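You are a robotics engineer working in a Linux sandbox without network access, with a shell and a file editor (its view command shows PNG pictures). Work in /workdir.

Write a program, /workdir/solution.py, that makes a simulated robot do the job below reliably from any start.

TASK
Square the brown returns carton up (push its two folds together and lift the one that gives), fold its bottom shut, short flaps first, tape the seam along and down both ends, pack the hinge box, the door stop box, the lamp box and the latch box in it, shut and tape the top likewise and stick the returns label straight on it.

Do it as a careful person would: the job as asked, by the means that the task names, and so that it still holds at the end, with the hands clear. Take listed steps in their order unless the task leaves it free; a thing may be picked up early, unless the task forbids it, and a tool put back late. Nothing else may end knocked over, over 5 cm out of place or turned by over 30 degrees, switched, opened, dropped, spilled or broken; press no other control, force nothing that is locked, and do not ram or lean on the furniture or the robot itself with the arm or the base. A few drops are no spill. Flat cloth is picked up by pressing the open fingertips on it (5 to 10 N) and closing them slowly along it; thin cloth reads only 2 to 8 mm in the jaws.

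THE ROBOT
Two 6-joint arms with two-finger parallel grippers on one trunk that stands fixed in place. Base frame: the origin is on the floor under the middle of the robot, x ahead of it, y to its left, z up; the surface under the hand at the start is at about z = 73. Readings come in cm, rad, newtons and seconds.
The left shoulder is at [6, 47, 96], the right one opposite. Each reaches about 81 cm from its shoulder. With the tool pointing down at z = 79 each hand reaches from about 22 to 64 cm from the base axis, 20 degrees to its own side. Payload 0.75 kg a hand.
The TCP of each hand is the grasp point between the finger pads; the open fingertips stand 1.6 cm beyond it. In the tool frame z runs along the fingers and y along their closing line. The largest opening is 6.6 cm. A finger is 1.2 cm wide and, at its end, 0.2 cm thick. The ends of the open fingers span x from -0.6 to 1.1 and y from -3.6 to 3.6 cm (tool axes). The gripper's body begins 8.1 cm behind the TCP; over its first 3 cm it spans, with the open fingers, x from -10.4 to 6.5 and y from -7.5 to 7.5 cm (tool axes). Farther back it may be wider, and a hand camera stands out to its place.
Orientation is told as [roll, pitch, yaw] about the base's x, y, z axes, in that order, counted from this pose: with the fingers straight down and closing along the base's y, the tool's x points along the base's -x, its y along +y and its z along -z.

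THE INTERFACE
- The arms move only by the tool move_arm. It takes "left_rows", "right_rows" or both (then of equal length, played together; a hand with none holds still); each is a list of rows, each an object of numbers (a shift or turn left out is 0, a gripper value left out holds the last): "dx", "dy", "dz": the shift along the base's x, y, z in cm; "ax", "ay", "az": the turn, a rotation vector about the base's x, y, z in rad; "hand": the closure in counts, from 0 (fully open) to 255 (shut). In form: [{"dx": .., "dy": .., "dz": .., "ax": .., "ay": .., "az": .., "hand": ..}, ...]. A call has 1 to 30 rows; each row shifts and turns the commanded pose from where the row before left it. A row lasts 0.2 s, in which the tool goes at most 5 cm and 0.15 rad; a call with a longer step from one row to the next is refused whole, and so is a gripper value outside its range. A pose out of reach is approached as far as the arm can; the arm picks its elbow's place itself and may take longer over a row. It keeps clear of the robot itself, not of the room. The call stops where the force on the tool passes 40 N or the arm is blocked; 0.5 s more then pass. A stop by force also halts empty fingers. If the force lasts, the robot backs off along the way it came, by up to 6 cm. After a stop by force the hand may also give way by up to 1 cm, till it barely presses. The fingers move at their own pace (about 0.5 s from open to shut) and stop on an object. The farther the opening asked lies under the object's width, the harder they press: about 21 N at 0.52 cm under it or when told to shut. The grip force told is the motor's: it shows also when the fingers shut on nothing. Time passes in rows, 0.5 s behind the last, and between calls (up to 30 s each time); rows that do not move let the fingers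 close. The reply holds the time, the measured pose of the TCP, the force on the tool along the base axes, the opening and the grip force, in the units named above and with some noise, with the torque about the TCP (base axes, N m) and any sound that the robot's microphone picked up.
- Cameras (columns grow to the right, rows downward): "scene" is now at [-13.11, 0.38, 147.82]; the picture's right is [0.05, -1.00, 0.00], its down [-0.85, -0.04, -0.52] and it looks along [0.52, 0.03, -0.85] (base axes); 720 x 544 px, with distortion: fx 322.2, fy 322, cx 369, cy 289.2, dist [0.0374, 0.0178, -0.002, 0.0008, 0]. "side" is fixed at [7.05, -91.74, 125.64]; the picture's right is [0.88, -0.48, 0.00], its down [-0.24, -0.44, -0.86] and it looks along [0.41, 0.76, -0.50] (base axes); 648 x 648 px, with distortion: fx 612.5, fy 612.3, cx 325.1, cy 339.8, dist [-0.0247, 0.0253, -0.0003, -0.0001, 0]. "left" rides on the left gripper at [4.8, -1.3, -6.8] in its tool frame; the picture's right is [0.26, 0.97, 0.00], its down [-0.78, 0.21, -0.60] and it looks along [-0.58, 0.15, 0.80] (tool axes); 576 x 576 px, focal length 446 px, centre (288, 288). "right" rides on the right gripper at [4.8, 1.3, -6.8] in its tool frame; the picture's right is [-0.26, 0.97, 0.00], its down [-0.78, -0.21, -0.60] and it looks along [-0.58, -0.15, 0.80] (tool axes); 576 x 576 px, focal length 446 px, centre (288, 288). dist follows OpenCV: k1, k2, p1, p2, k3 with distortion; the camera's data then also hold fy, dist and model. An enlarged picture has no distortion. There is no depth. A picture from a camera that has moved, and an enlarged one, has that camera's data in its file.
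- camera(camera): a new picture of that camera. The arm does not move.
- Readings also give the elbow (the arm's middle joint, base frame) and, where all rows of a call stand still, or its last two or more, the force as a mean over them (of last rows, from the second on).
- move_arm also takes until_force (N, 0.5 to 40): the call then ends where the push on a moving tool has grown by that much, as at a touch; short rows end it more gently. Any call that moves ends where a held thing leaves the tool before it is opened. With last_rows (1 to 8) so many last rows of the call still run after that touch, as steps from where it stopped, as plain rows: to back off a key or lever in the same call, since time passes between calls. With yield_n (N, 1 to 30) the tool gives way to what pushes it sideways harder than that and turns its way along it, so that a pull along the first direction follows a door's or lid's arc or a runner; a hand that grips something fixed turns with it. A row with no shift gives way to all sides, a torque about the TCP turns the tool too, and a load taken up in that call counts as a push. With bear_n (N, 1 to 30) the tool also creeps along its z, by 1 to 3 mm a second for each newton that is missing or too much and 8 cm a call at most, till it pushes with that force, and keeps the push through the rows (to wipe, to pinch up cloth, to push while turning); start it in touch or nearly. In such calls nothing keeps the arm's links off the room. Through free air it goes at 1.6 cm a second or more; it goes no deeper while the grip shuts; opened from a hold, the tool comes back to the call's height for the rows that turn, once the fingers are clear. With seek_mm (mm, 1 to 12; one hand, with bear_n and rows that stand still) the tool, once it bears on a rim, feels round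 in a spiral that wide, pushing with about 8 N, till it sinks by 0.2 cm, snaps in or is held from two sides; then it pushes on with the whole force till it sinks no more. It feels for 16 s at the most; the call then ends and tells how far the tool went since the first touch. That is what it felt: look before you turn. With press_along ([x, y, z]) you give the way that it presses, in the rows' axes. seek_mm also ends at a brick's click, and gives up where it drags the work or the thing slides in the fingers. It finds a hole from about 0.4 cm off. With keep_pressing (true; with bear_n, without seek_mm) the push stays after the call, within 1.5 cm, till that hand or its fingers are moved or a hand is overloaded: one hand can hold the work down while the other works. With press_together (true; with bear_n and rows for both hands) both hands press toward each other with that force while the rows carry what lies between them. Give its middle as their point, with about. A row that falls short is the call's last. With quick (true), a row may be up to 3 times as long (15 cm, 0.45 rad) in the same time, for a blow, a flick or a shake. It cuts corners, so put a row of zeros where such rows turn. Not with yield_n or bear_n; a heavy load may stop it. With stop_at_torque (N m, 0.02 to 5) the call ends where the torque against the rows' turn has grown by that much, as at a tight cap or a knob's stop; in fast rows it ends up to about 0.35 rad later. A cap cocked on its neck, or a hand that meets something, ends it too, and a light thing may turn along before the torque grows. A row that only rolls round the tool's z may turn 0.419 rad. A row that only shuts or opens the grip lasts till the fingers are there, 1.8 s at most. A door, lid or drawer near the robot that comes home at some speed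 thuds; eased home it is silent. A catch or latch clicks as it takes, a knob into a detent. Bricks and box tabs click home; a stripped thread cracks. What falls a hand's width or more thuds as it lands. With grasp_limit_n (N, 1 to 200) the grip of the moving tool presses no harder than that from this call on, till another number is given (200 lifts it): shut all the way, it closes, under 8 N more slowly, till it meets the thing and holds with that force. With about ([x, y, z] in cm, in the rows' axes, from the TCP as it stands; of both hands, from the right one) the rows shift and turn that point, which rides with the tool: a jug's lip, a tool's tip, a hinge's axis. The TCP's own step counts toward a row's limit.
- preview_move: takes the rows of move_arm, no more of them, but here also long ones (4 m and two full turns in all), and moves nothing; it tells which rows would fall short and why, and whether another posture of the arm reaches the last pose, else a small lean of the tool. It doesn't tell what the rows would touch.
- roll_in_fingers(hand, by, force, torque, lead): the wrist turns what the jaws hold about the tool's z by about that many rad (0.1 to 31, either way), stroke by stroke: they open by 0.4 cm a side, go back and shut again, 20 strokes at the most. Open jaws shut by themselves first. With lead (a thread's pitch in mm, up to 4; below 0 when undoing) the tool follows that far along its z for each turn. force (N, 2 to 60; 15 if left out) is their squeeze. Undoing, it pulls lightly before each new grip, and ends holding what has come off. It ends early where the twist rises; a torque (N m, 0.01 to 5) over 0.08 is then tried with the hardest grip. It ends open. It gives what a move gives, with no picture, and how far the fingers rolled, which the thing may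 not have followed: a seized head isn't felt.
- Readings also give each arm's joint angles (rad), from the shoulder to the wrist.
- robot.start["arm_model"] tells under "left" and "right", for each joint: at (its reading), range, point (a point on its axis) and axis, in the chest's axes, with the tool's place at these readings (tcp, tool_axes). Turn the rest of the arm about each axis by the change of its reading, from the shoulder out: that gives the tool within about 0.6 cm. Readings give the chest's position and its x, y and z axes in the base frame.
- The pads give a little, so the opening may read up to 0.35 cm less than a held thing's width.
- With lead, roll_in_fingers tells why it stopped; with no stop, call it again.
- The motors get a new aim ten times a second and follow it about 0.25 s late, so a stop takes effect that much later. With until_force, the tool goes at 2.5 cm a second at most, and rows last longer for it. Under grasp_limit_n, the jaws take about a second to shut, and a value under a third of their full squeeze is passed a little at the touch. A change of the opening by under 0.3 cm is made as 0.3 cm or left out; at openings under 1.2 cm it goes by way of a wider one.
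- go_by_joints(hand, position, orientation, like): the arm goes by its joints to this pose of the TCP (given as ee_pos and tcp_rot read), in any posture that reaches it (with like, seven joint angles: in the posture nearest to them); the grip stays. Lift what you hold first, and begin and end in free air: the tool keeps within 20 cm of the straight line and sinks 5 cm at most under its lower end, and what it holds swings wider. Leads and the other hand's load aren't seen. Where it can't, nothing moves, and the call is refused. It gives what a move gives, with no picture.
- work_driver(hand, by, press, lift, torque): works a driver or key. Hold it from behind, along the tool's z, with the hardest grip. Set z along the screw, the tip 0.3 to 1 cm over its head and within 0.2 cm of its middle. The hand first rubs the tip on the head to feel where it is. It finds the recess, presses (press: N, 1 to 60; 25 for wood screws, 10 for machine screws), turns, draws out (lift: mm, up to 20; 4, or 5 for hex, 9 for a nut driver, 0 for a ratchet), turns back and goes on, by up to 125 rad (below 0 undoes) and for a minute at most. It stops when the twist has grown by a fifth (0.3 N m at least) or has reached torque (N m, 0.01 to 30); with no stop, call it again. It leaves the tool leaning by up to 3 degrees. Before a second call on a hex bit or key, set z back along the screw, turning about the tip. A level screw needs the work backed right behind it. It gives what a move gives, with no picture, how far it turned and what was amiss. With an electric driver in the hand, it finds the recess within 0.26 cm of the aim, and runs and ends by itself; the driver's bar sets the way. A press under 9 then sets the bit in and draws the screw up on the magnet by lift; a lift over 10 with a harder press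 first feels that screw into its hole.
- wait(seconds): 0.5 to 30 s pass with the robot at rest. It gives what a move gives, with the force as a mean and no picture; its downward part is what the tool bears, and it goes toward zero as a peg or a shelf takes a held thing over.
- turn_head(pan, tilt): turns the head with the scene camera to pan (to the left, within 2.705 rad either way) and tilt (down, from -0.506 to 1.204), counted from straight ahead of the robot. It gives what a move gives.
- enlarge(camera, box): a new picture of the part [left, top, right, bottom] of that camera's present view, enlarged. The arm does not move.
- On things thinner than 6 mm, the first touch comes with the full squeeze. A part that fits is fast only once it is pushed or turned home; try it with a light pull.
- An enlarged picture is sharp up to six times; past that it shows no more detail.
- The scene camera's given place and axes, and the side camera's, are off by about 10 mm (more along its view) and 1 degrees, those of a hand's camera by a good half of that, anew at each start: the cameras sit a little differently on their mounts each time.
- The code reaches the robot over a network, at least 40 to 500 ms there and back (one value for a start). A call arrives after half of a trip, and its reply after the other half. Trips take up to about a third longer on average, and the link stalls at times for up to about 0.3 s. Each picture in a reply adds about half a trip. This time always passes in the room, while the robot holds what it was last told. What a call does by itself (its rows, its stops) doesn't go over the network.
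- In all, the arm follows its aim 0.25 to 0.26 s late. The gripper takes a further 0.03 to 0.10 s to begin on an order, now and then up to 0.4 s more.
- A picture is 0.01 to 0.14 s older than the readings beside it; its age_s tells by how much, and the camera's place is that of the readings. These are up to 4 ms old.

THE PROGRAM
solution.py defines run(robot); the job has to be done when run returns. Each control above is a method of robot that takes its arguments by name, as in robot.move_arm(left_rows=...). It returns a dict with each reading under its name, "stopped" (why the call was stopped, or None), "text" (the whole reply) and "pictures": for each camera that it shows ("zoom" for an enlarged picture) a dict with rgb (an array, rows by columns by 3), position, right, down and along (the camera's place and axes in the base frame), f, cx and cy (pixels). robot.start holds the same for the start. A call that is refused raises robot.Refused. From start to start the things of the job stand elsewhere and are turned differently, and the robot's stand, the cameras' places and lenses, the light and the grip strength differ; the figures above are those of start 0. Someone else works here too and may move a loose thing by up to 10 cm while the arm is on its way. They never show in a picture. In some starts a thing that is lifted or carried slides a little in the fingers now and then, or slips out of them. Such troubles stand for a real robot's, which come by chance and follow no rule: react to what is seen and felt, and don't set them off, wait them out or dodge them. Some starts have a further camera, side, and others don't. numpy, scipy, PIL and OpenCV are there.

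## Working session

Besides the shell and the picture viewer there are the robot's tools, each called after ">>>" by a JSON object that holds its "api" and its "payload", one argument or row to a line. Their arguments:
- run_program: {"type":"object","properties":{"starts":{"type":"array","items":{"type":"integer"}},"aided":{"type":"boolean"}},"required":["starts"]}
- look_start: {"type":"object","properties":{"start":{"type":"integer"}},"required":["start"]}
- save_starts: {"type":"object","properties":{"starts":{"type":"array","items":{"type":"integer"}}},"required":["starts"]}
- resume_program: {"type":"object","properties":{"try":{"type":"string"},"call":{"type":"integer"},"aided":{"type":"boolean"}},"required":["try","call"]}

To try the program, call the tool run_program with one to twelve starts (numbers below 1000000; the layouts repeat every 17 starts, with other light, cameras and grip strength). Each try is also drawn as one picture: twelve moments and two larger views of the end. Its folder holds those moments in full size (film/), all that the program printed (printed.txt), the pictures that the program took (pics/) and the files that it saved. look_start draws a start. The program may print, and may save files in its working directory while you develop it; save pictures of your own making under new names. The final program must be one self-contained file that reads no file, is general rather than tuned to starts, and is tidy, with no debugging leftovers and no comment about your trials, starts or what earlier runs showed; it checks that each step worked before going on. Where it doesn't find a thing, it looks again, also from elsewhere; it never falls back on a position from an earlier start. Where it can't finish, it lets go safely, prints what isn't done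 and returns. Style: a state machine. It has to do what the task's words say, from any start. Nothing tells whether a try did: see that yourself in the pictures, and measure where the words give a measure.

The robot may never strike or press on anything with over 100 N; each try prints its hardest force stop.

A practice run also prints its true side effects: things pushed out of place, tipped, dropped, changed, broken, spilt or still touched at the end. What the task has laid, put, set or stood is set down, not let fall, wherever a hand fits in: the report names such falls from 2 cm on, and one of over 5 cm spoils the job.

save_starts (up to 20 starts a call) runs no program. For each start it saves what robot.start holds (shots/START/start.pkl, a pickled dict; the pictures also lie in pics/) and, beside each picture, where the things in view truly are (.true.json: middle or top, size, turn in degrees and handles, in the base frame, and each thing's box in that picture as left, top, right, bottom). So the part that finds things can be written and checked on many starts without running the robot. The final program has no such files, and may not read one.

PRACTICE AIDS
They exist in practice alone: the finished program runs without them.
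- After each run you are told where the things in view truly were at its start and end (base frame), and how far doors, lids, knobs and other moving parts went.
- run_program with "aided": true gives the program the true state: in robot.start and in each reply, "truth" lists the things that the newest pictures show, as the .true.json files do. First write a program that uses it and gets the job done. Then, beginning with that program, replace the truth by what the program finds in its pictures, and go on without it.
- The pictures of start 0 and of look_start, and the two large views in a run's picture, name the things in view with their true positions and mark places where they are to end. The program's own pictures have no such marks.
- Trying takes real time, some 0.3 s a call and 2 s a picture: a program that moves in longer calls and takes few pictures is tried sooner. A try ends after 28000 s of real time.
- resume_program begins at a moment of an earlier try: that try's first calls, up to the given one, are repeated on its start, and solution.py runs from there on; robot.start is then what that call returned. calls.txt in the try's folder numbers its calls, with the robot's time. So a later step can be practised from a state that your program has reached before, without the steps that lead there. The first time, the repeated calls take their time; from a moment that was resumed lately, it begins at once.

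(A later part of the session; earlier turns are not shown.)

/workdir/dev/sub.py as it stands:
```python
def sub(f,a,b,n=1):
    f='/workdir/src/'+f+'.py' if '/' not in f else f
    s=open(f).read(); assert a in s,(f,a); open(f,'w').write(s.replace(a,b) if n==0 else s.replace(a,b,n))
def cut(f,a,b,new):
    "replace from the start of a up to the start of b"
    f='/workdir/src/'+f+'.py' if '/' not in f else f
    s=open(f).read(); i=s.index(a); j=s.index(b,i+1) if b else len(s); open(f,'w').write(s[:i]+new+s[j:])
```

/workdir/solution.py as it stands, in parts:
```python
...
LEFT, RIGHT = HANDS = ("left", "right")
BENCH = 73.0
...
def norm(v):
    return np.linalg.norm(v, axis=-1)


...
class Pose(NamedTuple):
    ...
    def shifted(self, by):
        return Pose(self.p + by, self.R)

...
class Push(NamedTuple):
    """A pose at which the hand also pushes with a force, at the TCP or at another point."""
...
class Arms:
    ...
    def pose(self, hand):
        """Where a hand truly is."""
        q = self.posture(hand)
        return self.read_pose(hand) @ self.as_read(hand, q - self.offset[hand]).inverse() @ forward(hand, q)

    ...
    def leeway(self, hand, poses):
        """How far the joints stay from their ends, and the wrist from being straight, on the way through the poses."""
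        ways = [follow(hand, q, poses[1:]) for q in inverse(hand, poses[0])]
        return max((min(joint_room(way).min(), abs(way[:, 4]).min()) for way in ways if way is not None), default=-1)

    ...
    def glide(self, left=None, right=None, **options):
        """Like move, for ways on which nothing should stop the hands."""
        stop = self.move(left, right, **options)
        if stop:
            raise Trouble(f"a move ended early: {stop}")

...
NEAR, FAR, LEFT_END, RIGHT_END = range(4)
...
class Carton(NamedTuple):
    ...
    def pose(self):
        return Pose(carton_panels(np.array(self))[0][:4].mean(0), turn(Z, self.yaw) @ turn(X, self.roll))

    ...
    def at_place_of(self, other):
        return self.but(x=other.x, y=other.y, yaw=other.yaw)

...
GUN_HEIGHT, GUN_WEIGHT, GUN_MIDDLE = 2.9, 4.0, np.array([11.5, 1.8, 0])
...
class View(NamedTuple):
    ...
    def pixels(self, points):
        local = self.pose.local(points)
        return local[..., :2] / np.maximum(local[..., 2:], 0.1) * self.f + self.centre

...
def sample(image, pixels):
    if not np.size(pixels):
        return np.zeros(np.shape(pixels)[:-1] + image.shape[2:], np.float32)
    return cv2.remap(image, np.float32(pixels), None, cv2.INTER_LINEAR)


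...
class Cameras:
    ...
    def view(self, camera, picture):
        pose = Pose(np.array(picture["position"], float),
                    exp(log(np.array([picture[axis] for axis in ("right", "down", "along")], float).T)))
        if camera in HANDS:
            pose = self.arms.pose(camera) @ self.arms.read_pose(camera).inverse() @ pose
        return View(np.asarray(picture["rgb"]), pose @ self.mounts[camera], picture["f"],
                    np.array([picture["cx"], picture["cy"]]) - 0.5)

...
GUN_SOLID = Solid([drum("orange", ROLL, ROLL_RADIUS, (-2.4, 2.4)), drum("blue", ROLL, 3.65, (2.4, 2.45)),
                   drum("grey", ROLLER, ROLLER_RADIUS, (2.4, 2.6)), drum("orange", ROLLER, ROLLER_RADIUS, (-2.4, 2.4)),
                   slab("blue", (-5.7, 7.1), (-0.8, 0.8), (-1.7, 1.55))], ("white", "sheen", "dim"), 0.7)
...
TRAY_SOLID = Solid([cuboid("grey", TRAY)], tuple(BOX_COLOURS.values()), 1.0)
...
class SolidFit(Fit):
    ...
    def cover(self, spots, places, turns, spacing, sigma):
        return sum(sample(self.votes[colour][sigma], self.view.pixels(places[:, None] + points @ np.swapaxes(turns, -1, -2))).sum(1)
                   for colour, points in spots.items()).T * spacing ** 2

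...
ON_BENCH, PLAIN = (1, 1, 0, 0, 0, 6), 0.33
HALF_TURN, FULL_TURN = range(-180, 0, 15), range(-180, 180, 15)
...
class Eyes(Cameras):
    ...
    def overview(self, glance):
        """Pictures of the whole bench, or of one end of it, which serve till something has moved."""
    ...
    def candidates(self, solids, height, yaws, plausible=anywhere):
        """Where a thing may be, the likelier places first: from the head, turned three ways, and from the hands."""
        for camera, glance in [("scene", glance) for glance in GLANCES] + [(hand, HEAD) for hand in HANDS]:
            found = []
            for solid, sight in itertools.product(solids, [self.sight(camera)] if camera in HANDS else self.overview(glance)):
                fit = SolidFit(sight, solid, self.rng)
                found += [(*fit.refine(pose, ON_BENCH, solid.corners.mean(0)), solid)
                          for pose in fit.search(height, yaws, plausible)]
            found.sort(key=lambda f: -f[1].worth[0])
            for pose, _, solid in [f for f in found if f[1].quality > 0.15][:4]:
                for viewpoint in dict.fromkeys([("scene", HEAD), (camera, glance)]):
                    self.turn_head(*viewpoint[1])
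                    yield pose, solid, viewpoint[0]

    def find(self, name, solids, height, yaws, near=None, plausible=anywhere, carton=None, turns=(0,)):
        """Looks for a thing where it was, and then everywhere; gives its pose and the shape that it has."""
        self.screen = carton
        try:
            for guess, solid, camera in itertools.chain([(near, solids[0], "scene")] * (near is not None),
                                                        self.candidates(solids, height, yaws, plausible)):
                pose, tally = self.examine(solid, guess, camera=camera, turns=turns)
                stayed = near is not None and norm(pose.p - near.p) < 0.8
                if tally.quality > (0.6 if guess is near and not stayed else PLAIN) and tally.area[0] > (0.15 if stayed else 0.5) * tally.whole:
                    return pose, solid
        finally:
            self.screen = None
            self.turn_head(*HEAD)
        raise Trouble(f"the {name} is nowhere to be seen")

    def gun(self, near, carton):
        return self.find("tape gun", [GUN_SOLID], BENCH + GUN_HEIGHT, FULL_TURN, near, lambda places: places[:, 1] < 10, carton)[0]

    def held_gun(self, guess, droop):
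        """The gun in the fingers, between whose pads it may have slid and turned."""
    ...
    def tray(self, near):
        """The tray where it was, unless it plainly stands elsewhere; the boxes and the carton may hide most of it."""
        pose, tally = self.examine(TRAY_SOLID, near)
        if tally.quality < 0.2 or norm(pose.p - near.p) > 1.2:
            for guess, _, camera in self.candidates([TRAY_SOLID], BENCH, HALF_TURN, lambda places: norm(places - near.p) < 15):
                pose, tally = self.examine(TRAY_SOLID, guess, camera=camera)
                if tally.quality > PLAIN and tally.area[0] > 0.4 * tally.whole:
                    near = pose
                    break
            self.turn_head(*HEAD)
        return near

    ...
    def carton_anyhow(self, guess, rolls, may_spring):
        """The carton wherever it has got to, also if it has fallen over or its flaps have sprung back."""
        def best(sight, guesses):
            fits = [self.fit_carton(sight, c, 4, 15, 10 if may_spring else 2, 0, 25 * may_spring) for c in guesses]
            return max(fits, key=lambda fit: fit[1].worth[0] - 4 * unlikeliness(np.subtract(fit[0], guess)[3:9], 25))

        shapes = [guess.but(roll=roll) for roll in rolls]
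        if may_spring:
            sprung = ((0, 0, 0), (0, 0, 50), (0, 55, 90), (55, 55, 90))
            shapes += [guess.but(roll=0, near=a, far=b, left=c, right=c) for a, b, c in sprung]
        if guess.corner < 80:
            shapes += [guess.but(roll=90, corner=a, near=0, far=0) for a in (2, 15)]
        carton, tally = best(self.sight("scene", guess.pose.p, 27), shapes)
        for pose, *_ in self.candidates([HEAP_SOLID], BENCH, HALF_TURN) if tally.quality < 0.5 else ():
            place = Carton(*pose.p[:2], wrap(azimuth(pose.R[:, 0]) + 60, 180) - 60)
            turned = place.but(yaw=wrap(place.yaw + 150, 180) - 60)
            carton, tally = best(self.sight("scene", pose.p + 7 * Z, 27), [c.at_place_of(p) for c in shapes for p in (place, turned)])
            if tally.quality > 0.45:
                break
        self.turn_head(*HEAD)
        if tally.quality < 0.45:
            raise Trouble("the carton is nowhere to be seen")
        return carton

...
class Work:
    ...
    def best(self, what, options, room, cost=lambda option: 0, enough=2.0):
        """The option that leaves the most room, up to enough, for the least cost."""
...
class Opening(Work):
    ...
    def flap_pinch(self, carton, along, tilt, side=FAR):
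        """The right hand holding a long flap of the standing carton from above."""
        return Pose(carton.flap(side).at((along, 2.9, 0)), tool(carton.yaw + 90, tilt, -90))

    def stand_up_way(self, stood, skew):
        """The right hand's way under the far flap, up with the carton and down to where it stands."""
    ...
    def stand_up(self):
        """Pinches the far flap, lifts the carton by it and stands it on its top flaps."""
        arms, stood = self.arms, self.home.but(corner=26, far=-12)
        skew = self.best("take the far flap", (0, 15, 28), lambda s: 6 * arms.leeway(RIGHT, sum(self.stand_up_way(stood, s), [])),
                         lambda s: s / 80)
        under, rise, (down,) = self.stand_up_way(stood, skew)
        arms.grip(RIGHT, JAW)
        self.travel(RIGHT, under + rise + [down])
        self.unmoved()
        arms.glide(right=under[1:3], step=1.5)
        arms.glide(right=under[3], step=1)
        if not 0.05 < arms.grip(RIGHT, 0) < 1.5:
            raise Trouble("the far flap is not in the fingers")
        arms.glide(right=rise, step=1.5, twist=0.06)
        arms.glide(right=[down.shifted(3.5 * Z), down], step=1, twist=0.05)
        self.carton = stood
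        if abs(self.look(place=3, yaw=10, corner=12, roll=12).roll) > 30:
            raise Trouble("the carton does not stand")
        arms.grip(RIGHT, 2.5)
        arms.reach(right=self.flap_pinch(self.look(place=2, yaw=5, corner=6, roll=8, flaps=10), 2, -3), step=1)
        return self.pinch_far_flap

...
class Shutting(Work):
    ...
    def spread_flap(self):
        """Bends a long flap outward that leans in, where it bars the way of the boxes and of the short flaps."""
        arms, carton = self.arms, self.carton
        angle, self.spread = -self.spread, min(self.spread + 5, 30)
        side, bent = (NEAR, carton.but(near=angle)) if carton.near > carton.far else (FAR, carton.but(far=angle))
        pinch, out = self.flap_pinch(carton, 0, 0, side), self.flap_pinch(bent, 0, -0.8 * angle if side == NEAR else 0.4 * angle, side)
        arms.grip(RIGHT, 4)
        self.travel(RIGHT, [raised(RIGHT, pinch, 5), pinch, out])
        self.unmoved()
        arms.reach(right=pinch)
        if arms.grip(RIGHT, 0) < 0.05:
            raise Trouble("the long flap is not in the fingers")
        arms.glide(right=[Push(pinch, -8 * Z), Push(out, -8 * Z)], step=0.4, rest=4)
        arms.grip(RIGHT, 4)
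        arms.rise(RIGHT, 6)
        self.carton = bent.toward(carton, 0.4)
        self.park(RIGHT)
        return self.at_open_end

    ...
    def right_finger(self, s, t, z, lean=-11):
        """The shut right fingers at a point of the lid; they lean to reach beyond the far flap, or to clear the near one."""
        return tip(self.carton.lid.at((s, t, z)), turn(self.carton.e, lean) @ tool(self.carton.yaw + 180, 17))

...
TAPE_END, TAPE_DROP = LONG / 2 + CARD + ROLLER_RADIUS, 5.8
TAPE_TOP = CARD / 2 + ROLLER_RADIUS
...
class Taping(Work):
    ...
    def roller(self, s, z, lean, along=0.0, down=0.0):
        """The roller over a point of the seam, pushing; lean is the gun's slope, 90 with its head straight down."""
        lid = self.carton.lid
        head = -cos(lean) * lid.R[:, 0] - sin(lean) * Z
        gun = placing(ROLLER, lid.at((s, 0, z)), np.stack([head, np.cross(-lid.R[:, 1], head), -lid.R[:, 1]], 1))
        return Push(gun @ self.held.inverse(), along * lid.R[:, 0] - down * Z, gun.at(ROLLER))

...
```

```bash
cd /workdir && cat src/e_job.py | sed -n 400,740p
```

```text
        return Push(pose, inward * carton.m - down * Z, pose.at((0, 2, 1.6)))

    def hold_left_flap(self):
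        arms, carton = self.arms, self.carton
        first = self.cage(carton.left - 10).pose
        arms.grip(LEFT, JAW)
        self.travel(LEFT, [first.back(7), first, self.cage(95).pose])
        self.unmoved()
        arms.reach(left=first.back(5))
        arms.reach(left=first)
        arms.track(LEFT, [self.cage(carton.left + f * (95 - carton.left), down=2 + 3 * f) for f in (0.3, 0.65, 1)], 0.3)
        self.carton = carton.but(left=95)
        if self.look(place=2, yaw=5, corner=3, flaps=15).left < 83:
            raise Trouble("the left flap is not held down")
        return self.crease_right_flap

    def crease_right_flap(self):
        """Pinches the right flap toward its wall, so that it springs back no further than level."""
        arms, carton = self.arms, self.carton
        above, low, astride = (tip(carton.lid.at((s, 0, z)), tool(carton.yaw + 180, 5, 90))
                               for s, z in ((10.5, 9), (10.5, -2.85), (11.5, -2.85)))
        arms.grip(RIGHT, JAW)
        self.travel(RIGHT, [raised(RIGHT, above, 0), low])
        arms.reach(right=above.shifted(-3 * Z))
        arms.glide(right=[Push(low, -4 * Z), Push(astride, -2 * Z)], step=1.5)
        for opening in (1.7, 1.1, JAW):
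            arms.grip(RIGHT, opening)
        arms.glide(right=astride.shifted(9 * Z), step=3)
        self.carton = carton.but(right=88)
        return self.fold_far_flap

    def right_finger(self, s, t, z, lean=-11):
        """The shut right fingers at a point of the lid; they lean to reach beyond the far flap, or to clear the near one."""
        return tip(self.carton.lid.at((s, t, z)), turn(self.carton.e, lean) @ tool(self.carton.yaw + 180, 17))

    def fold_far_flap(self):
        """The right hand pushes the far flap shut while the left one keeps the carton from sliding."""
        arms, carton = self.arms, self.carton
        behind = max(carton.lid.local(carton.flap(FAR).at((0, FLAP / 2, 0)))[1], 8.7) + 2.4
        s = next((s for s in (-4.5, -3, -1.5) if reaches(RIGHT, self.right_finger(s, behind + 1.5, 6.3, 16))), 0)
        arms.grip(RIGHT, 0)
        self.travel(RIGHT, [self.right_finger(s, behind + 1.5, 6.3, 16), self.right_finger(s, 2.4, 0.2)])
        carton = self.look(place=2, yaw=5, corner=3, flaps=12)
        if carton.right < 82:
            return self.crease_right_flap
        m = carton.m
        arms.bias[LEFT] *= 0.5
        arms.reach(self.cage(97, -9.1, 3), self.right_finger(s, behind, 5.5, 14), step=1)
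        way = ((9, 5.5, 1, 0), (7, 5.3, 3, 1), (5, 4.8, 4, 3), (2.8, 3.3, 3, 6), (2.4, 1.5, 1, 7))
        arms.glide([self.cage(97, -9.1, 3, inward) for _, _, inward, _ in way],
                   [Push(self.right_finger(s, t, z, 2 * t - 10), -inward * m - down * Z) for t, z, inward, down in way], step=1)
        arms.glide(self.cage(97, -9.1, 2), Push(self.right_finger(s, 2.4, 0.2), -12 * Z), step=1)
        arms.glide(left=[self.cage(92, -10.2), self.cage(60).pose, self.left_finger(-9, -10.4, 6)])
        self.carton = carton.but(far=88, left=88)
        if self.look(place=3, yaw=8, corner=3, flaps=15).far < 75:
            raise Trouble("the far flap has not folded")
        return self.fold_near_flap

    def press_far_flap(self, shift=np.zeros(3)):
        """Presses the half-open far flap shut with the right fingertips, which may then draw the carton along."""
        above, down = self.right_finger(-2, 3.5, 8), self.right_finger(-2, 2.4, 0.2)
        self.arms.grip(RIGHT, 0)
        self.travel(RIGHT, [above, down, down.shifted(shift)])
        self.unmoved()
        self.arms.glide(right=[Push(down, -12 * Z), Push(down.shifted(shift), -12 * Z)], step=0.8)

    def bring_home(self):
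        """Pushes the carton, whose far flap is folded, to its place, or draws it there if it stands too far out."""
        now, goal = self.carton, self.carton.at_place_of(self.home)
        shift = goal.pose.p - now.pose.p
        if shift @ now.m > -2.5 or abs(goal.yaw - now.yaw) > 12:
            return self.shove(goal)
        self.press_far_flap(shift)
        self.arms.rise(RIGHT, 9)
        self.carton = goal.but(yaw=now.yaw)
        self.park(RIGHT)

    def hold_far_flap(self):
        """Presses the half-open far flap shut again, and brings the left hand before the near one."""
        arms = self.arms
        if not self.look(place=5, yaw=10).lies_at(self.home, 3.5, 9):
            self.bring_home()
            return self.hold_far_flap
        self.press_far_flap()
        self.carton = self.carton.but(far=88, left=88, right=88)
        arms.grip(LEFT, JAW)
        self.travel(LEFT, [self.left_finger(-9, -10.8, 12), self.left_finger(-9, -10.8, 6)])
        return self.fold_near_flap

    def fold_near_flap(self):
        """The left hand pushes the near flap shut, and ends with a finger on each long flap."""
        arms, m = self.arms, self.carton.m
        s = min(self.carton.lid.local(arms.pose(RIGHT).p)[0] - 5, -6.5)
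        way = ((-8, 5.5, 2, 0), (-6.5, 5.2, 4, 1), (-5, 4.5, 4, 3), (-3.8, 3.4, 2, 5), (-3.3, 2.0, 0, 7))
        arms.reach(left=self.left_finger(s, -10, 5.8))
        arms.track(LEFT, [Push(self.left_finger(s, t, z), inward * m - down * Z) for t, z, inward, down in way], tries=1)
        arms.bias[LEFT] *= 0.5
        arms.glide(left=Push(self.left_finger(s, -3.3, 0.6), -15 * Z), step=1)
        arms.rise(RIGHT, 10)
        self.carton = self.carton.but(near=88, far=88)
        self.park(RIGHT)
        return self.check_long_flaps

    def check_long_flaps(self):
        carton = self.look(place=2, yaw=6, corner=3, flaps=15)
        if min(carton.near, carton.far) < 82:
            raise Trouble("the long flaps are not shut")
        if self.can_tape() and abs(carton.lid.local(self.arms.pose(LEFT).at(1.6 * Z))[1]) < 1.9:
            return self.fetch_gun
        self.arms.rise(LEFT, 9)
        self.carton = carton.but(near=55, far=55)
        return self.hold_long_flaps

    def hold_long_flaps(self):
        """Presses the half-open long flaps shut with the left hand, once the carton stands where it can be taped."""
        arms, carton = self.arms, self.look(place=5, yaw=10, corner=3, flaps=20)
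        if not self.can_tape():
            self.park()
            self.bring_home()
            return self.hold_long_flaps
        above, down = (self.left_finger(-9.5, -3.3, z) for z in (8, 0.6))
        arms.grip(LEFT, JAW)
        self.travel(LEFT, [above, down])
        self.unmoved()
        arms.reach(left=above.toward(down, 0.35))
        arms.glide(left=Push(down, -15 * Z), step=0.8)
        arms.settle(LEFT, tolerance=0.6, free=Z)
        self.carton = carton.but(near=88, far=88)
        return self.check_long_flaps


GUN_GRASP = Pose(np.array([4.8, 0, -0.4]), tool(0, 35, 180))
GUN_HELD = Pose(np.array([4.7, 0, -0.4]), tool(0, 48, 180))
GUN_LAID = Pose(np.array([4.7, 0, -0.2]), tool(0, 42, 180))
ONE_TIP, TWO_TIPS = 14, 23  # newtons that fingertips may press with, without digging into the card
ROLLER_PUSH = 5
TAPE_END, TAPE_DROP = LONG / 2 + CARD + ROLLER_RADIUS, 5.8
TAPE_TOP = CARD / 2 + ROLLER_RADIUS
TAPE_WAY = ((TAPE_END + 4, -2, 70), (TAPE_END, -TAPE_DROP, 70), (TAPE_END, 2, 70), (3, 2, 76), (-12, 2, 100),
            (-13, 2, 150), (-TAPE_END, -TAPE_DROP, 150))
TAPE_AWAY = ((-TAPE_END - 1.5, -TAPE_DROP, 150), (-TAPE_END - 1.5, 3, 146), (-8, 10, 110), (4, 12, 85))


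class Taping(Work):
    """Tapes the seam with the gun in the right hand, from the right end to the left one."""

    def fetch_gun(self):
        arms = self.arms
        self.find_gun()
        grasp = self.gun @ GUN_GRASP
        arms.grip(RIGHT, JAW)
        self.travel(RIGHT, [grasp.back(9), grasp, grasp.shifted(24 * Z)])
        if norm(self.eyes.gun(self.gun, self.carton).p - self.gun.p) > 1:
            raise Trouble("the tape gun has been moved")
        arms.reach(right=grasp.back(3))
        arms.reach(right=grasp)
        if not 1.2 < arms.grip(RIGHT, 0) < 2.6:
            raise Trouble("the tape gun's handle is not in the fingers")
        self.gun_in_place = False
        self.hold_gun(GUN_HELD.inverse())
        arms.glide(right=grasp.shifted(10 * Z), step=0.6)
        arms.glide(right=grasp.shifted(24 * Z), step=1.5)
        return self.return_gun if self.taped else self.tape_right_end

    def hold_gun(self, held):
        self.gun, self.held = None, held
        self.arms.carry(RIGHT, np.c_[held.at(GUN_BALLS[:, :3]), GUN_BALLS[:, 3]], held.at(GUN_MIDDLE), GUN_WEIGHT)

    def check_gun(self, droop=2.5):
        """Sees how the gun sits in the fingers."""
        if self.arms.opening(RIGHT) < 1.0:
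            raise Trouble("the tape gun has slipped out")
        hand = self.arms.pose(RIGHT)
        self.hold_gun(hand.inverse() @ self.eyes.held_gun(hand @ self.held, droop))

    def can_tape(self):
        """Whether the gun reaches both ends of the carton, however it droops, and the left hand the flaps."""
        guns = [self.roller(*stop).pose @ self.held for stop in TAPE_WAY + TAPE_AWAY]
        ways = [(RIGHT, [gun @ GUN_HELD.turned(Y, droop, GUN_HELD.p) for gun in guns]) for droop in (-3.5, 5)]
        return (self.carton.lies_at(self.home, 4.5, 14) and reaches(LEFT, self.steadying(-10, 7, 40, 75, 0)) and
                all(self.arms.leeway(*way) > 0.1 for way in ways + [(LEFT, [self.left_finger(-9.5, -3.3, 0.6)])]))

    def roller(self, s, z, lean, along=0.0, down=0.0):
        """The roller over a point of the seam, pushing; lean is the gun's slope, 90 with its head straight down."""
        lid = self.carton.lid
        head = -cos(lean) * lid.R[:, 0] - sin(lean) * Z
        gun = placing(ROLLER, lid.at((s, 0, z)), np.stack([head, np.cross(-lid.R[:, 1], head), -lid.R[:, 1]], 1))
        return Push(gun @ self.held.inverse(), along * lid.R[:, 0] - down * Z, gun.at(ROLLER))

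    def draw_tape(self, first, again, trouble):
        """Takes the roller along a way, and back and forth deeper each time till tape is heard being drawn.

        The ways are made for a depth, which takes up the play of the gun in the fingers; the left hand bears
        harder each time, so that the carton stays. Gives the depth that served.
        """
        arms = self.arms
        for depth in np.arange(0, 3.1, 0.6):
            if depth > 1:
                self.check_gun(5)
            pose, force, _ = arms.goal[LEFT]
            arms.heard()
            arms.glide(Push(pose, max(force[2] - 3, -self.bearing) * Z) if depth else None,
                       (again if depth else first)(depth), step=0.6)
            if "rip" in arms.heard():
                return depth
        raise Trouble(f"the tape has not caught on the {trouble}")

    def roll_along(self, *stops):
        """Presses the roller on the seam at the first stop and rolls through the others, steering back at each."""
        arms, (s, lean) = self.arms, stops[0]
        push = self.roller(s, TAPE_TOP, lean, 0, ROLLER_PUSH)
        top = TAPE_TOP + arms.press(RIGHT, *push).p[2] - push.pose.p[2]
        for leg in zip(stops, stops[1:]):
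            def way(depth):
                return [self.roller(s, top - depth / 3, lean, -1, ROLLER_PUSH) for s, lean in leg]

            arms.steer(RIGHT, self.carton.m)
            top -= self.draw_tape(lambda depth: way(depth)[1:], way, "top") / 3
            self.check_gun()
        return top

    def rub_wall(self, end, lean, depth, heights):
        """Rubs tape on an end wall through the heights, from the last of which it goes back; gives the depth."""
        def way(more):
            return [self.roller(end * (TAPE_END - depth - more), z, lean, -ROLLER_PUSH * end) for z in heights]

        return depth + self.draw_tape(way, way, "wall")

    def brace(self):
        """Slides the left fingers toward the carton's middle while the roller holds it, so that it can't tip."""
        arms, lid = self.arms, self.carton.lid
        pose, force, _ = arms.goal[LEFT]
        ahead = (-4.3 - lid.local(pose.at(1.6 * Z))[0]) * lid.R[:, 0]
        share = next((share for share in (1, 0.7, 0.4) if reaches(LEFT, pose.shifted(share * ahead))), 0)
        self.bearing = TWO_TIPS
        arms.glide([Push(pose, force), Push(pose.shifted(share * ahead), force)], self.roller(TAPE_END, -3.5, 70, -3), step=0.6)

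    def tape_right_end(self):
        """Starts the tape low on the right wall and draws it up, over the edge and along the first part of the seam."""
        arms = self.arms
        self.travel(RIGHT, [self.roller(*stop).pose for stop in TAPE_WAY], gently=True)
        before = self.look(place=1, yaw=3, corner=1, flaps=2)
        for gap, droop in ((3, 8), (1.5, 2.5)):
            self.check_gun(droop)
            arms.reach(right=self.roller(TAPE_END + gap, -3.5, 70))
        self.brace()
        depth = self.rub_wall(1, 70, 0.5, (-3.5, -TAPE_DROP))
        depth = self.rub_wall(1, 70, depth + 0.2, (-TAPE_DROP, -3, 0))
        arms.glide(right=[self.roller(TAPE_END - min(depth, 1.5), TAPE_TOP + 1.2, 70), self.roller(11, TAPE_TOP + 1.2, 72)], step=0.6)
        if not self.look(place=2, yaw=4, corner=1, flaps=2).lies_at(before, 4, 10):
            raise Trouble("the tape gun has pushed the carton away")
        self.check_gun()
        arms.reach(right=self.roller(10.8, TAPE_TOP + 1.2, 72), step=0.8)
        self.roll_along((10.8, 72), (7, 74), (3, 76))
        self.look(place=2, yaw=4, corner=1, flaps=2)
        return self.tape_left_end

    def steadying(self, s, t, skew, tilt, roll):
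        return tip(self.carton.lid.at((s, t, 0.3)), tool(self.carton.yaw - skew, tilt, roll))

    def steady(self, other):
        """Moves the left fingertips onto the far flap, clear of the other arm, and presses the carton down."""
        arms, carton = self.arms, self.carton
        spots = itertools.product((-6, -8, -10), (5.8, 7), (50, 35, 65), (55, 65, 45, 75), (-90, 0, 90))
        blocks = self.others()

        def room(how):
            pose = self.steadying(*how)
            return min(arms.room(LEFT, [pose.shifted(4 * Z), pose], blocks, 0, other),
                       arms.room(LEFT, [pose.shifted(Z)], carton.blocks(), 0) + 1)

        how = self.best("steady the carton", [how for how in spots if reaches(LEFT, self.steadying(*how))], room,
                        lambda how: (how[1] - 5.8) / 4 + abs(how[3] - 55) / 60 + abs(how[4]) / 300, 1.4)
        spot = self.steadying(*how)
        arms.rise(LEFT, 5)
        arms.grip(LEFT, 0)
        self.travel(LEFT, [spot.shifted(4 * Z), spot])
        arms.reach(left=spot.shifted(Z))
        self.bearing = ONE_TIP if how[4] else TWO_TIPS
        arms.press(LEFT, spot, -0.75 * self.bearing * Z)

    def tape_left_end(self):
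        """Draws the tape along the rest of the seam, round the left edge and down the left wall."""
        arms = self.arms
        self.steady(arms.swept(RIGHT, [self.roller(*stop).pose for stop in TAPE_WAY[4:] + TAPE_AWAY]))
        self.look(place=2, yaw=4, corner=1, flaps=2)
        self.check_gun()
        top = self.roll_along((3, 76), (-2, 84), (-7, 92), (-11.8, 100))
        arms.glide(right=[self.roller(-12, top + 1, 105), self.roller(-12.5, top + 1.2, 150)], twist=0.07)
        self.check_gun()
        arms.reach(right=[self.roller(-TAPE_END - 1, z, 150) for z in (top, -0.8)], step=1)
        depth = self.rub_wall(-1, 150, 0.3, (-0.5, -2.5))
        self.rub_wall(-1, 150, depth + 0.3, (-1.5, -TAPE_DROP))
        self.carton, self.taped = self.carton.but(near=89, far=89), True
        arms.glide(right=[self.roller(*stop) for stop in TAPE_AWAY], step=1.5)
        arms.glide(left=arms.goal[LEFT].pose, step=0.5)
        arms.rise(LEFT, 6)
        self.park(LEFT)
        return self.return_gun

    def put_gun_back(self):
        arms = self.arms
        laid = self.gun_home @ GUN_LAID
        self.travel(RIGHT, [laid.shifted(14 * Z), laid], gently=True)
        self.check_gun(6)
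        off = level(self.gun_home.at(ROLL) - (laid @ self.held).at(ROLL))
        laid = laid.shifted(off)
        arms.reach(right=laid.shifted(4 * Z), step=1.5)
        arms.glide(right=Push(laid, -GUN_WEIGHT * Z), step=0.5)
        arms.carry(RIGHT)
        arms.grip(RIGHT, JAW)
        self.gun, self.held = self.gun_home, GUN_HELD.inverse()
        arms.glide(right=[laid.back(3), laid.back(9).shifted(5 * Z)])
        self.park(RIGHT)

    def gun_is_back(self):
        self.find_gun()
        off = self.gun_home.inverse() @ self.gun
        self.gun_in_place = norm(off.at(GUN_MIDDLE) - GUN_MIDDLE) < 3.5 and abs(azimuth(off.R[:, 0])) < 18
        return self.gun_in_place

    def return_gun(self):
        self.put_gun_back()
        return self.check_tape if self.gun_is_back() else self.fetch_gun

    def check_tape(self):
        """Looks along the seam and at the left wall from the head, and at the right wall with the right hand."""
        arms, carton = self.arms, self.look(place=3, yaw=8)
        viewpoint = tip(carton.lid.at((LONG / 2 + 9, 0, 4)), tool(carton.yaw + 180, 25))
        self.travel(RIGHT, viewpoint)
        right_end = self.eyes.taped_end(carton)
        self.park(RIGHT)
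        self.taped = False
        if not (right_end and self.eyes.taped_seam(carton)):
            raise Trouble("the tape has a gap")
        self.stage += 1
        return self.peel_label if self.stage == LABELLING else self.lay_on_side
```

```bash
cd /workdir && cat > /tmp/t2.py <<'EOF'
exec(open('/workdir/dev/sub.py').read())
sub('d_gsolid',"""        return sum(sample(self.votes[colour][sigma], self.view.pixels(places[:, None] + points @ np.swapaxes(turns, -1, -2))).sum(1)
""","""        into = np.swapaxes(turns, -1, -2)
        return sum(sample(self.votes[colour][sigma], self.view.pixels(places[:, None] + points @ into)).sum(1)
""")
sub('d_look',"""            found = []
            for solid, sight in itertools.product(solids, [self.sight(camera)] if camera in HANDS else self.overview(glance)):
""","""            found, sights = [], [self.sight(camera)] if camera in HANDS else self.overview(glance)
            for solid, sight in itertools.product(solids, sights):
""")
sub('d_look',"""                if tally.quality > (0.6 if guess is near and not stayed else PLAIN) and tally.area[0] > (0.15 if stayed else 0.5) * tally.whole:
""","""                in_view = tally.area[0] > (0.15 if stayed else 0.5) * tally.whole
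                if in_view and tally.quality > (0.6 if guess is near and not stayed else PLAIN):
""")
sub('d_look',"""        return self.find("tape gun", [GUN_SOLID], BENCH + GUN_HEIGHT, FULL_TURN, near, lambda places: places[:, 1] < 10, carton)[0]
""","""        return self.find("tape gun", [GUN_SOLID], BENCH + GUN_HEIGHT, FULL_TURN, near,
                         lambda places: places[:, 1] < 10, carton)[0]
""")
sub('d_look',"""            for guess, _, camera in self.candidates([TRAY_SOLID], BENCH, HALF_TURN, lambda places: norm(places - near.p) < 15):
""","""            nearby = self.candidates([TRAY_SOLID], BENCH, HALF_TURN, lambda places: norm(places - near.p) < 15)
            for guess, _, camera in nearby:
""")
sub('d_look',"""            carton, tally = best(self.sight("scene", pose.p + 7 * Z, 27), [c.at_place_of(p) for c in shapes for p in (place, turned)])
""","""            guesses = [c.at_place_of(p) for c in shapes for p in (place, turned)]
            carton, tally = best(self.sight("scene", pose.p + 7 * Z, 27), guesses)
""")
sub('e_job',"""        skew = self.best("take the far flap", (0, 15, 28), lambda s: 6 * arms.leeway(RIGHT, sum(self.stand_up_way(stood, s), [])),
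                         lambda s: s / 80)
""","""        skew = self.best("take the far flap", (0, 15, 28),
                         lambda s: 6 * arms.leeway(RIGHT, sum(self.stand_up_way(stood, s), [])), lambda s: s / 80)
""")
sub('e_job',"""        pinch, out = self.flap_pinch(carton, 0, 0, side), self.flap_pinch(bent, 0, -0.8 * angle if side == NEAR else 0.4 * angle, side)
""","""        pinch = self.flap_pinch(carton, 0, 0, side)
        out = self.flap_pinch(bent, 0, -0.8 * angle if side == NEAR else 0.4 * angle, side)
""")
sub('e_job',"""                   [Push(self.right_finger(s, t, z, 2 * t - 10), -inward * m - down * Z) for t, z, inward, down in way], step=1)
""","""                   [Push(self.right_finger(s, t, z, 2 * t - 10), -inward * m - down * Z) for t, z, inward, down in way],
                   step=1)
""")
sub('e_job',"""        arms.glide([Push(pose, force), Push(pose.shifted(share * ahead), force)], self.roller(TAPE_END, -3.5, 70, -3), step=0.6)
""","""        arms.glide([Push(pose, force), Push(pose.shifted(share * ahead), force)],
                   self.roller(TAPE_END, -3.5, 70, -3), step=0.6)
""")
sub('e_job',"""        arms.glide(right=[self.roller(TAPE_END - min(depth, 1.5), TAPE_TOP + 1.2, 70), self.roller(11, TAPE_TOP + 1.2, 72)], step=0.6)
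""","""        over = [self.roller(TAPE_END - min(depth, 1.5), TAPE_TOP + 1.2, 70), self.roller(11, TAPE_TOP + 1.2, 72)]
        arms.glide(right=over, step=0.6)
""")
EOF
python3 /tmp/t2.py; python3 dev/names.py; cat > final.sh <<'EOF'
#!/bin/bash
cat /workdir/src/[a-g]*.py > /workdir/solution.py && python3 -c "compile(open('/workdir/solution.py').read(),'s','exec')" && wc -l /workdir/solution.py
EOF
chmod +x final.sh; ./final.sh; head -40 solution.py; ls runs/112_start22; head -20 runs/112_start22/calls.txt
```

```text
undefined set() {'_replace'}
unused ['run']
long [] 2736
2735 /workdir/solution.py
"""Set up, pack, tape and label a returns carton with two arms.

Lengths are in cm and forces in N. Joint angles are in rad, all other angles in degrees.
"""
import itertools
from collections import Counter
from typing import NamedTuple

import cv2
import numpy as np
from scipy.optimize import least_squares
from scipy.spatial.transform import Rotation

X, Y, Z = np.eye(3)
LEFT, RIGHT = HANDS = ("left", "right")
BENCH = 73.0
JAW = 6.6


class Trouble(Exception):
    """A step did not go as planned; the state machine looks again and goes on from what it sees."""


# ---------------------------------------------------------------- geometry

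def sin(a):
    return np.sin(np.radians(a))


def cos(a):
    return np.cos(np.radians(a))


def wrap(a, period=360):
    return (a + period / 2) % period - period / 2


def norm(v):
    return np.linalg.norm(v, axis=-1)

calls.txt
film
film.png
log.txt
looks.pkl
pics
printed.txt
shots.pkl
solution.py
states.pkl
1 2.3 s go_by_joints
2 4.5 s go_by_joints
3 5.9 s turn_head
4 7.2 s wait
5 7.5 s camera
6 8.0 s enlarge
7 8.5 s enlarge
8 9.0 s enlarge
9 9.5 s enlarge
10 10.0 s enlarge
11 10.5 s enlarge
12 11.0 s enlarge
13 11.4 s enlarge
14 14.8 s go_by_joints
15 16.1 s wait
16 16.4 s camera
17 19.3 s go_by_joints
18 20.6 s wait
19 20.9 s camera
20 23.1 s go_by_joints
```

```bash
cd /workdir && ./final.sh && python3 dev/names.py && ls runs | tail -3
```

```text
2735 /workdir/solution.py
undefined set() {'_replace'}
unused ['run']
long [] 2736
110_start22
111_start22
112_start22
```

>>> {"api": "run_program", "payload": {
  "starts": [35,38,39,40,41,42,43,45,46,48,49,50],
  "aided": false
}}

```text
start 35: the program ran to its end; ended at 1405 s after 922 calls; force stops 0; side effects: none; picture: runs/113_start35/film.png
truly, at the start (base frame, cm): brown returns carton middle [37.9, -13.5, 73.2], turned -93.0 degrees; hinge box middle [38.2, 7.6, 74.9], turned 83.0 degrees; brown returns carton inside top [33.5, -13.2, 81.8], turned -93.0 degrees; door stop box middle [39.4, 17.7, 75.4], turned 83.0 degrees; lamp box middle [30.4, 8.5, 76.3], turned 83.0 degrees; latch box middle [31.4, 18.7, 75.1], turned 83.0 degrees; returns label middle [50.9, 8.3, 80.5], turned -104.0 degrees; brown returns carton left bottom flap middle [29.1, -9.5, 73.9], turned to 0.0 degrees (shut 90.0, open 0.0); brown returns carton front bottom flap middle [28.6, -13.0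, 73.2], turned to 0.0 degrees (shut 90.0, open 0.0); brown returns carton left wall middle [38.1, -10.0, 73.9], turned to 2.0 degrees (shut 90.0, open 0.0); brown returns carton back bottom flap middle [27.6, -29.9, 74.2], turned to 0.0 degrees (shut 90.0, open 0.0); brown returns carton back wall middle [37.0, -30.4, 74.2], turned to 178.0 degrees (shut 90.0, open 0.0); spares tray middle [34.8, 13.2, 73.6], turned 83.0 degrees; brown returns carton left top flap middle [47.1, -10.4, 73.9], turned to 0.0 degrees (shut 90.0, open 0.0); brown returns carton front top flap middle [47.3, -14.0, 73.2], turned to 0.0 degrees (shut 90.0, open 0.0); brown returns carton right bottom flap middle [27.8, -33.5, 73.5], turned to -0.0 degrees (shut 90.0, open 0.0)
truly, at the end (base frame, cm): hinge box middle [41.4, -19.9, 75.0], turned 124.0 degrees; brown returns carton inside top [38.6, -21.1, 73.8], turned -58.0 degrees; door stop box middle [38.1, -13.2, 75.7], turned 125.0 degrees; lamp box middle [31.9, -17.2, 76.6], turned 121.0 degrees; latch box middle [35.8, -23.6, 75.2], turned -56.0 degrees; returns label middle [34.9, -22.7, 83.5], turned -148.0 degrees; blue tape gun middle [44.0, -57.7, 75.9], turned 2.0 degrees; brown returns carton right top flap middle [42.8, -27.7, 82.9], turned to 90.0 degrees (shut 90.0, open 0.0); brown returns carton back top flap middle [34.9, -23.5, 83.3], turned to 90.2 degrees (shut 90.0, open 0.0); brown returns carton back wall middle [31.3, -25.8, 78.2], turned to 90.3 degrees (shut 90.0, open 0.0); brown returns carton right wall middle [45.1, -31.4, 78.2], turned to 89.7 degrees (shut 90.0, open 0.0); brown returns carton right bottom flap middle [42.8, -27.7, 73.5], turned to 89.7 degrees (shut 90.0, open 0.0); brown returns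 carton back bottom flap middle [34.9, -23.5, 73.2], turned to 90.0 degrees (shut 90.0, open 0.0); brown returns carton front top flap middle [42.2, -18.7, 83.3], turned to 90.2 degrees (shut 90.0, open 0.0); brown returns carton left top flap middle [34.4, -14.4, 82.9], turned to 90.0 degrees (shut 90.0, open 0.0)
truly, parts that move: brown returns carton left bottom flap turns from 90 (shut) to 0 (open) degrees: 0 at the start, -0.1 to 101.5 on the way, 89.7 at the end; brown returns carton front bottom flap turns from 90 (shut) to 0 (open) degrees: 0 at the start, -0.1 to 90.3 on the way, 90 at the end; brown returns carton left wall turns from 90 (shut) to 0 (open) degrees: 2 at the start, 2 to 135 on the way, 89.7 at the end; brown returns carton back bottom flap turns from 90 (shut) to 0 (open) degrees: 0 at the start, -12.2 to 90.4 on the way, 90 at the end; brown returns carton back wall turns from 90 (shut) to 0 (open) degrees: 178 at the start, 45 to 178 on the way, 90.3 at the end; brown returns carton left top flap turns from 90 (shut) to 0 (open) degrees: 0 at the start, -1.4 to 104.5 on the way, 90 at the end; brown returns carton front top flap turns from 90 (shut) to 0 (open) degrees: 0 at the start, -3.2 to 90.6 on the way, 90.2 at the end; brown returns carton right bottom flap turns from 90 (shut) to 0 (open) degrees: -0 at the start, -0.1 to 157.6 on the way, 89.7 at the end
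open_up: the carton has not opened
open_up: the carton has not opened
open_up: the carton has not opened

start 38: the program ran to its end; ended at 1338 s after 916 calls; force stops 0; side effects: none; picture: runs/113_start38/film.png
truly, at the start (base frame, cm): brown returns carton middle [46.1, -14.3, 73.2], turned -106.0 degrees; hinge box middle [29.7, 10.4, 74.9], turned 8.0 degrees; brown returns carton inside top [41.8, -13.1, 81.8], turned -106.0 degrees; door stop box middle [39.8, 11.8, 75.4], turned 8.0 degrees; lamp box middle [28.6, 18.1, 76.3], turned 8.0 degrees; latch box middle [38.7, 19.7, 75.1], turned 8.0 degrees; returns label middle [52.4, 7.9, 80.5], turned -78.0 degrees; spares tray middle [34.3, 15.1, 73.6], turned 8.0 degrees; brown returns carton left bottom flap middle [38.4, -8.5, 73.9], turned to 0.0 degrees (shut 90.0, open 0.0); brown returns carton front bottom flap middle [37.1, -11.7, 73.2], turned to 0.0 degrees (shut 90.0, open 0.0); brown returns carton back bottom flap middle [32.5, -28.1, 74.2], turned to 0.0 degrees (shut 90.0, open 0.0); brown returns carton right bottom flap middle [31.9, -31.6, 73.5], turned to -0.0 degrees (shut 90.0, open 0.0); brown returns carton left wall middle [47.1, -10.9, 73.9], turned to 2.0 degrees (shut 90.0, open 0.0); label feeder middle [55.0, 8.4, 76.7], turned -78.0 degrees; brown returns carton back wall middle [41.5, -30.6, 74.2], turned to 178.0 degrees (shut 90.0, open 0.0); brown returns carton right wall middle [40.6, -34.0, 73.5], turned to 2.0 degrees (shut 90.0, open 0.0)
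truly, at the end (base frame, cm): brown returns carton middle [31.2, -26.8, 86.6], turned -55.0 degrees; hinge box middle [29.7, 10.4, 74.9], turned 8.0 degrees; brown returns carton inside top [38.3, -21.9, 91.1], turned -55.0 degrees; door stop box middle [39.8, 11.8, 75.4], turned 8.0 degrees; lamp box middle [28.6, 18.1, 76.3], turned 8.0 degrees; latch box middle [38.7, 19.7, 75.1], turned 8.0 degrees; returns label middle [52.4, 7.9, 80.5], turned -78.0 degrees; blue tape gun middle [32.3, -61.5, 75.7], turned 54.0 degrees; brown returns carton right bottom flap middle [42.8, -28.3, 91.3], turned to 90.3 degrees (shut 90.0, open 0.0); brown returns carton front bottom flap middle [34.7, -24.3, 91.7], turned to 90.2 degrees (shut 90.0, open 0.0); brown returns carton right wall middle [45.3, -31.8, 86.6], turned to 89.9 degrees (shut 90.0, open 0.0); brown returns carton front top flap middle [31.2, -26.8, 77.3], turned to 0.9 degrees (shut 90.0, open 0.0); brown returns carton right top flap middle [45.2, -31.8, 77.7], turned to 0.5 degrees (shut 90.0, open 0.0); brown returns carton back bottom flap middle [41.9, -19.4, 91.7], turned to 90.3 degrees (shut 90.0, open 0.0); brown returns carton left bottom flap middle [33.8, -15.4, 91.3], turned to 90.0 degrees (shut 90.0, open 0.0); brown returns carton back wall middle [45.4, -16.9, 86.6], turned to 90.1 degrees (shut 90.0, open 0.0)
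truly, parts that move: brown returns carton left bottom flap turns from 90 (shut) to 0 (open) degrees: 0 at the start, 0 to 102.5 on the way, 90 at the end; brown returns carton front bottom flap turns from 90 (shut) to 0 (open) degrees: 0 at the start, -1.1 to 90.3 on the way, 90.2 at the end; brown returns carton back bottom flap turns from 90 (shut) to 0 (open) degrees: 0 at the start, -11.1 to 90.3 on the way, 90.3 at the end; brown returns carton right bottom flap turns from 90 (shut) to 0 (open) degrees: -0 at the start, -0.1 to 162 on the way, 90.3 at the end; brown returns carton left wall turns from 90 (shut) to 0 (open) degrees: 2 at the start, 2 to 135 on the way, 89.9 at the end; brown returns carton back wall turns from 90 (shut) to 0 (open) degrees: 178 at the start, 45 to 178 on the way, 90.1 at the end; brown returns carton right wall turns from 90 (shut) to 0 (open) degrees: 2 at the start, 2 to 135 on the way, 89.9 at the end; brown returns carton back top flap turns from 90 (shut) to 0 (open) degrees: 0 at the start, -0.4 to 5.3 on the way, 1.7 at the end
open_up: the carton has not opened
open_up: the carton has not opened
open_up: the carton has not opened
return_gun: a move ended early: stopped in row 10 (right hand): the held thing left the tool; the commanded pose is now the measured one
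recover: the tape gun is nowhere to be seen
recover: the tape gun is nowhere to be seen
recover: the tape gun is nowhere to be seen
recover: the tape gun is nowhere to be seen
recover: the tape gun is nowhere to be seen
recover: the tape gun is nowhere to be seen
recover: the tape gun is nowhere to be seen
recover: the tape gun is nowhere to be seen
recover: the tape gun is nowhere to be seen
recover: the tape gun is nowhere to be seen
recover: the tape gun is nowhere to be seen
recover: the tape gun is nowhere to be seen
recover: the tape gun is nowhere to be seen
Not done: squaring the carton up and shutting and taping its bottom; turning it over; packing the boxes; shutting and taping its top; sticking the label on.

start 39: the program ran to its end; ended at 1950 s after 1248 calls; force stops 0; side effects: none; picture: runs/113_start39/film.png
truly, at the start (base frame, cm): brown returns carton middle [46.9, -21.0, 73.2], turned -90.0 degrees; hinge box middle [36.1, 9.9, 74.9], turned 12.0 degrees; brown returns carton inside top [42.4, -21.0, 81.8], turned -90.0 degrees; door stop box middle [46.1, 12.0, 75.4], turned 12.0 degrees; lamp box middle [34.5, 17.5, 76.3], turned 12.0 degrees; latch box middle [44.5, 19.8, 75.1], turned 12.0 degrees; returns label middle [59.0, 9.5, 80.5], turned -65.0 degrees; brown returns carton front bottom flap middle [37.5, -21.1, 73.2], turned to 0.0 degrees (shut 90.0, open 0.0); brown returns carton left bottom flap middle [37.9, -17.6, 73.9], turned to 0.0 degrees (shut 90.0, open 0.0); brown returns carton back bottom flap middle [37.6, -38.1, 74.2], turned to 0.0 degrees (shut 90.0, open 0.0); brown returns carton left wall middle [46.9, -17.5, 73.9], turned to 2.0 degrees (shut 90.0, open 0.0); brown returns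 carton back wall middle [47.0, -38.0, 74.2], turned to 178.0 degrees (shut 90.0, open 0.0); brown returns carton right bottom flap middle [38.0, -41.6, 73.5], turned to -0.0 degrees (shut 90.0, open 0.0); brown returns carton right wall middle [47.0, -41.5, 73.5], turned to 2.0 degrees (shut 90.0, open 0.0); spares tray middle [40.4, 14.9, 73.6], turned 12.0 degrees; brown returns carton front top flap middle [56.3, -21.0, 73.2], turned to 0.0 degrees (shut 90.0, open 0.0)
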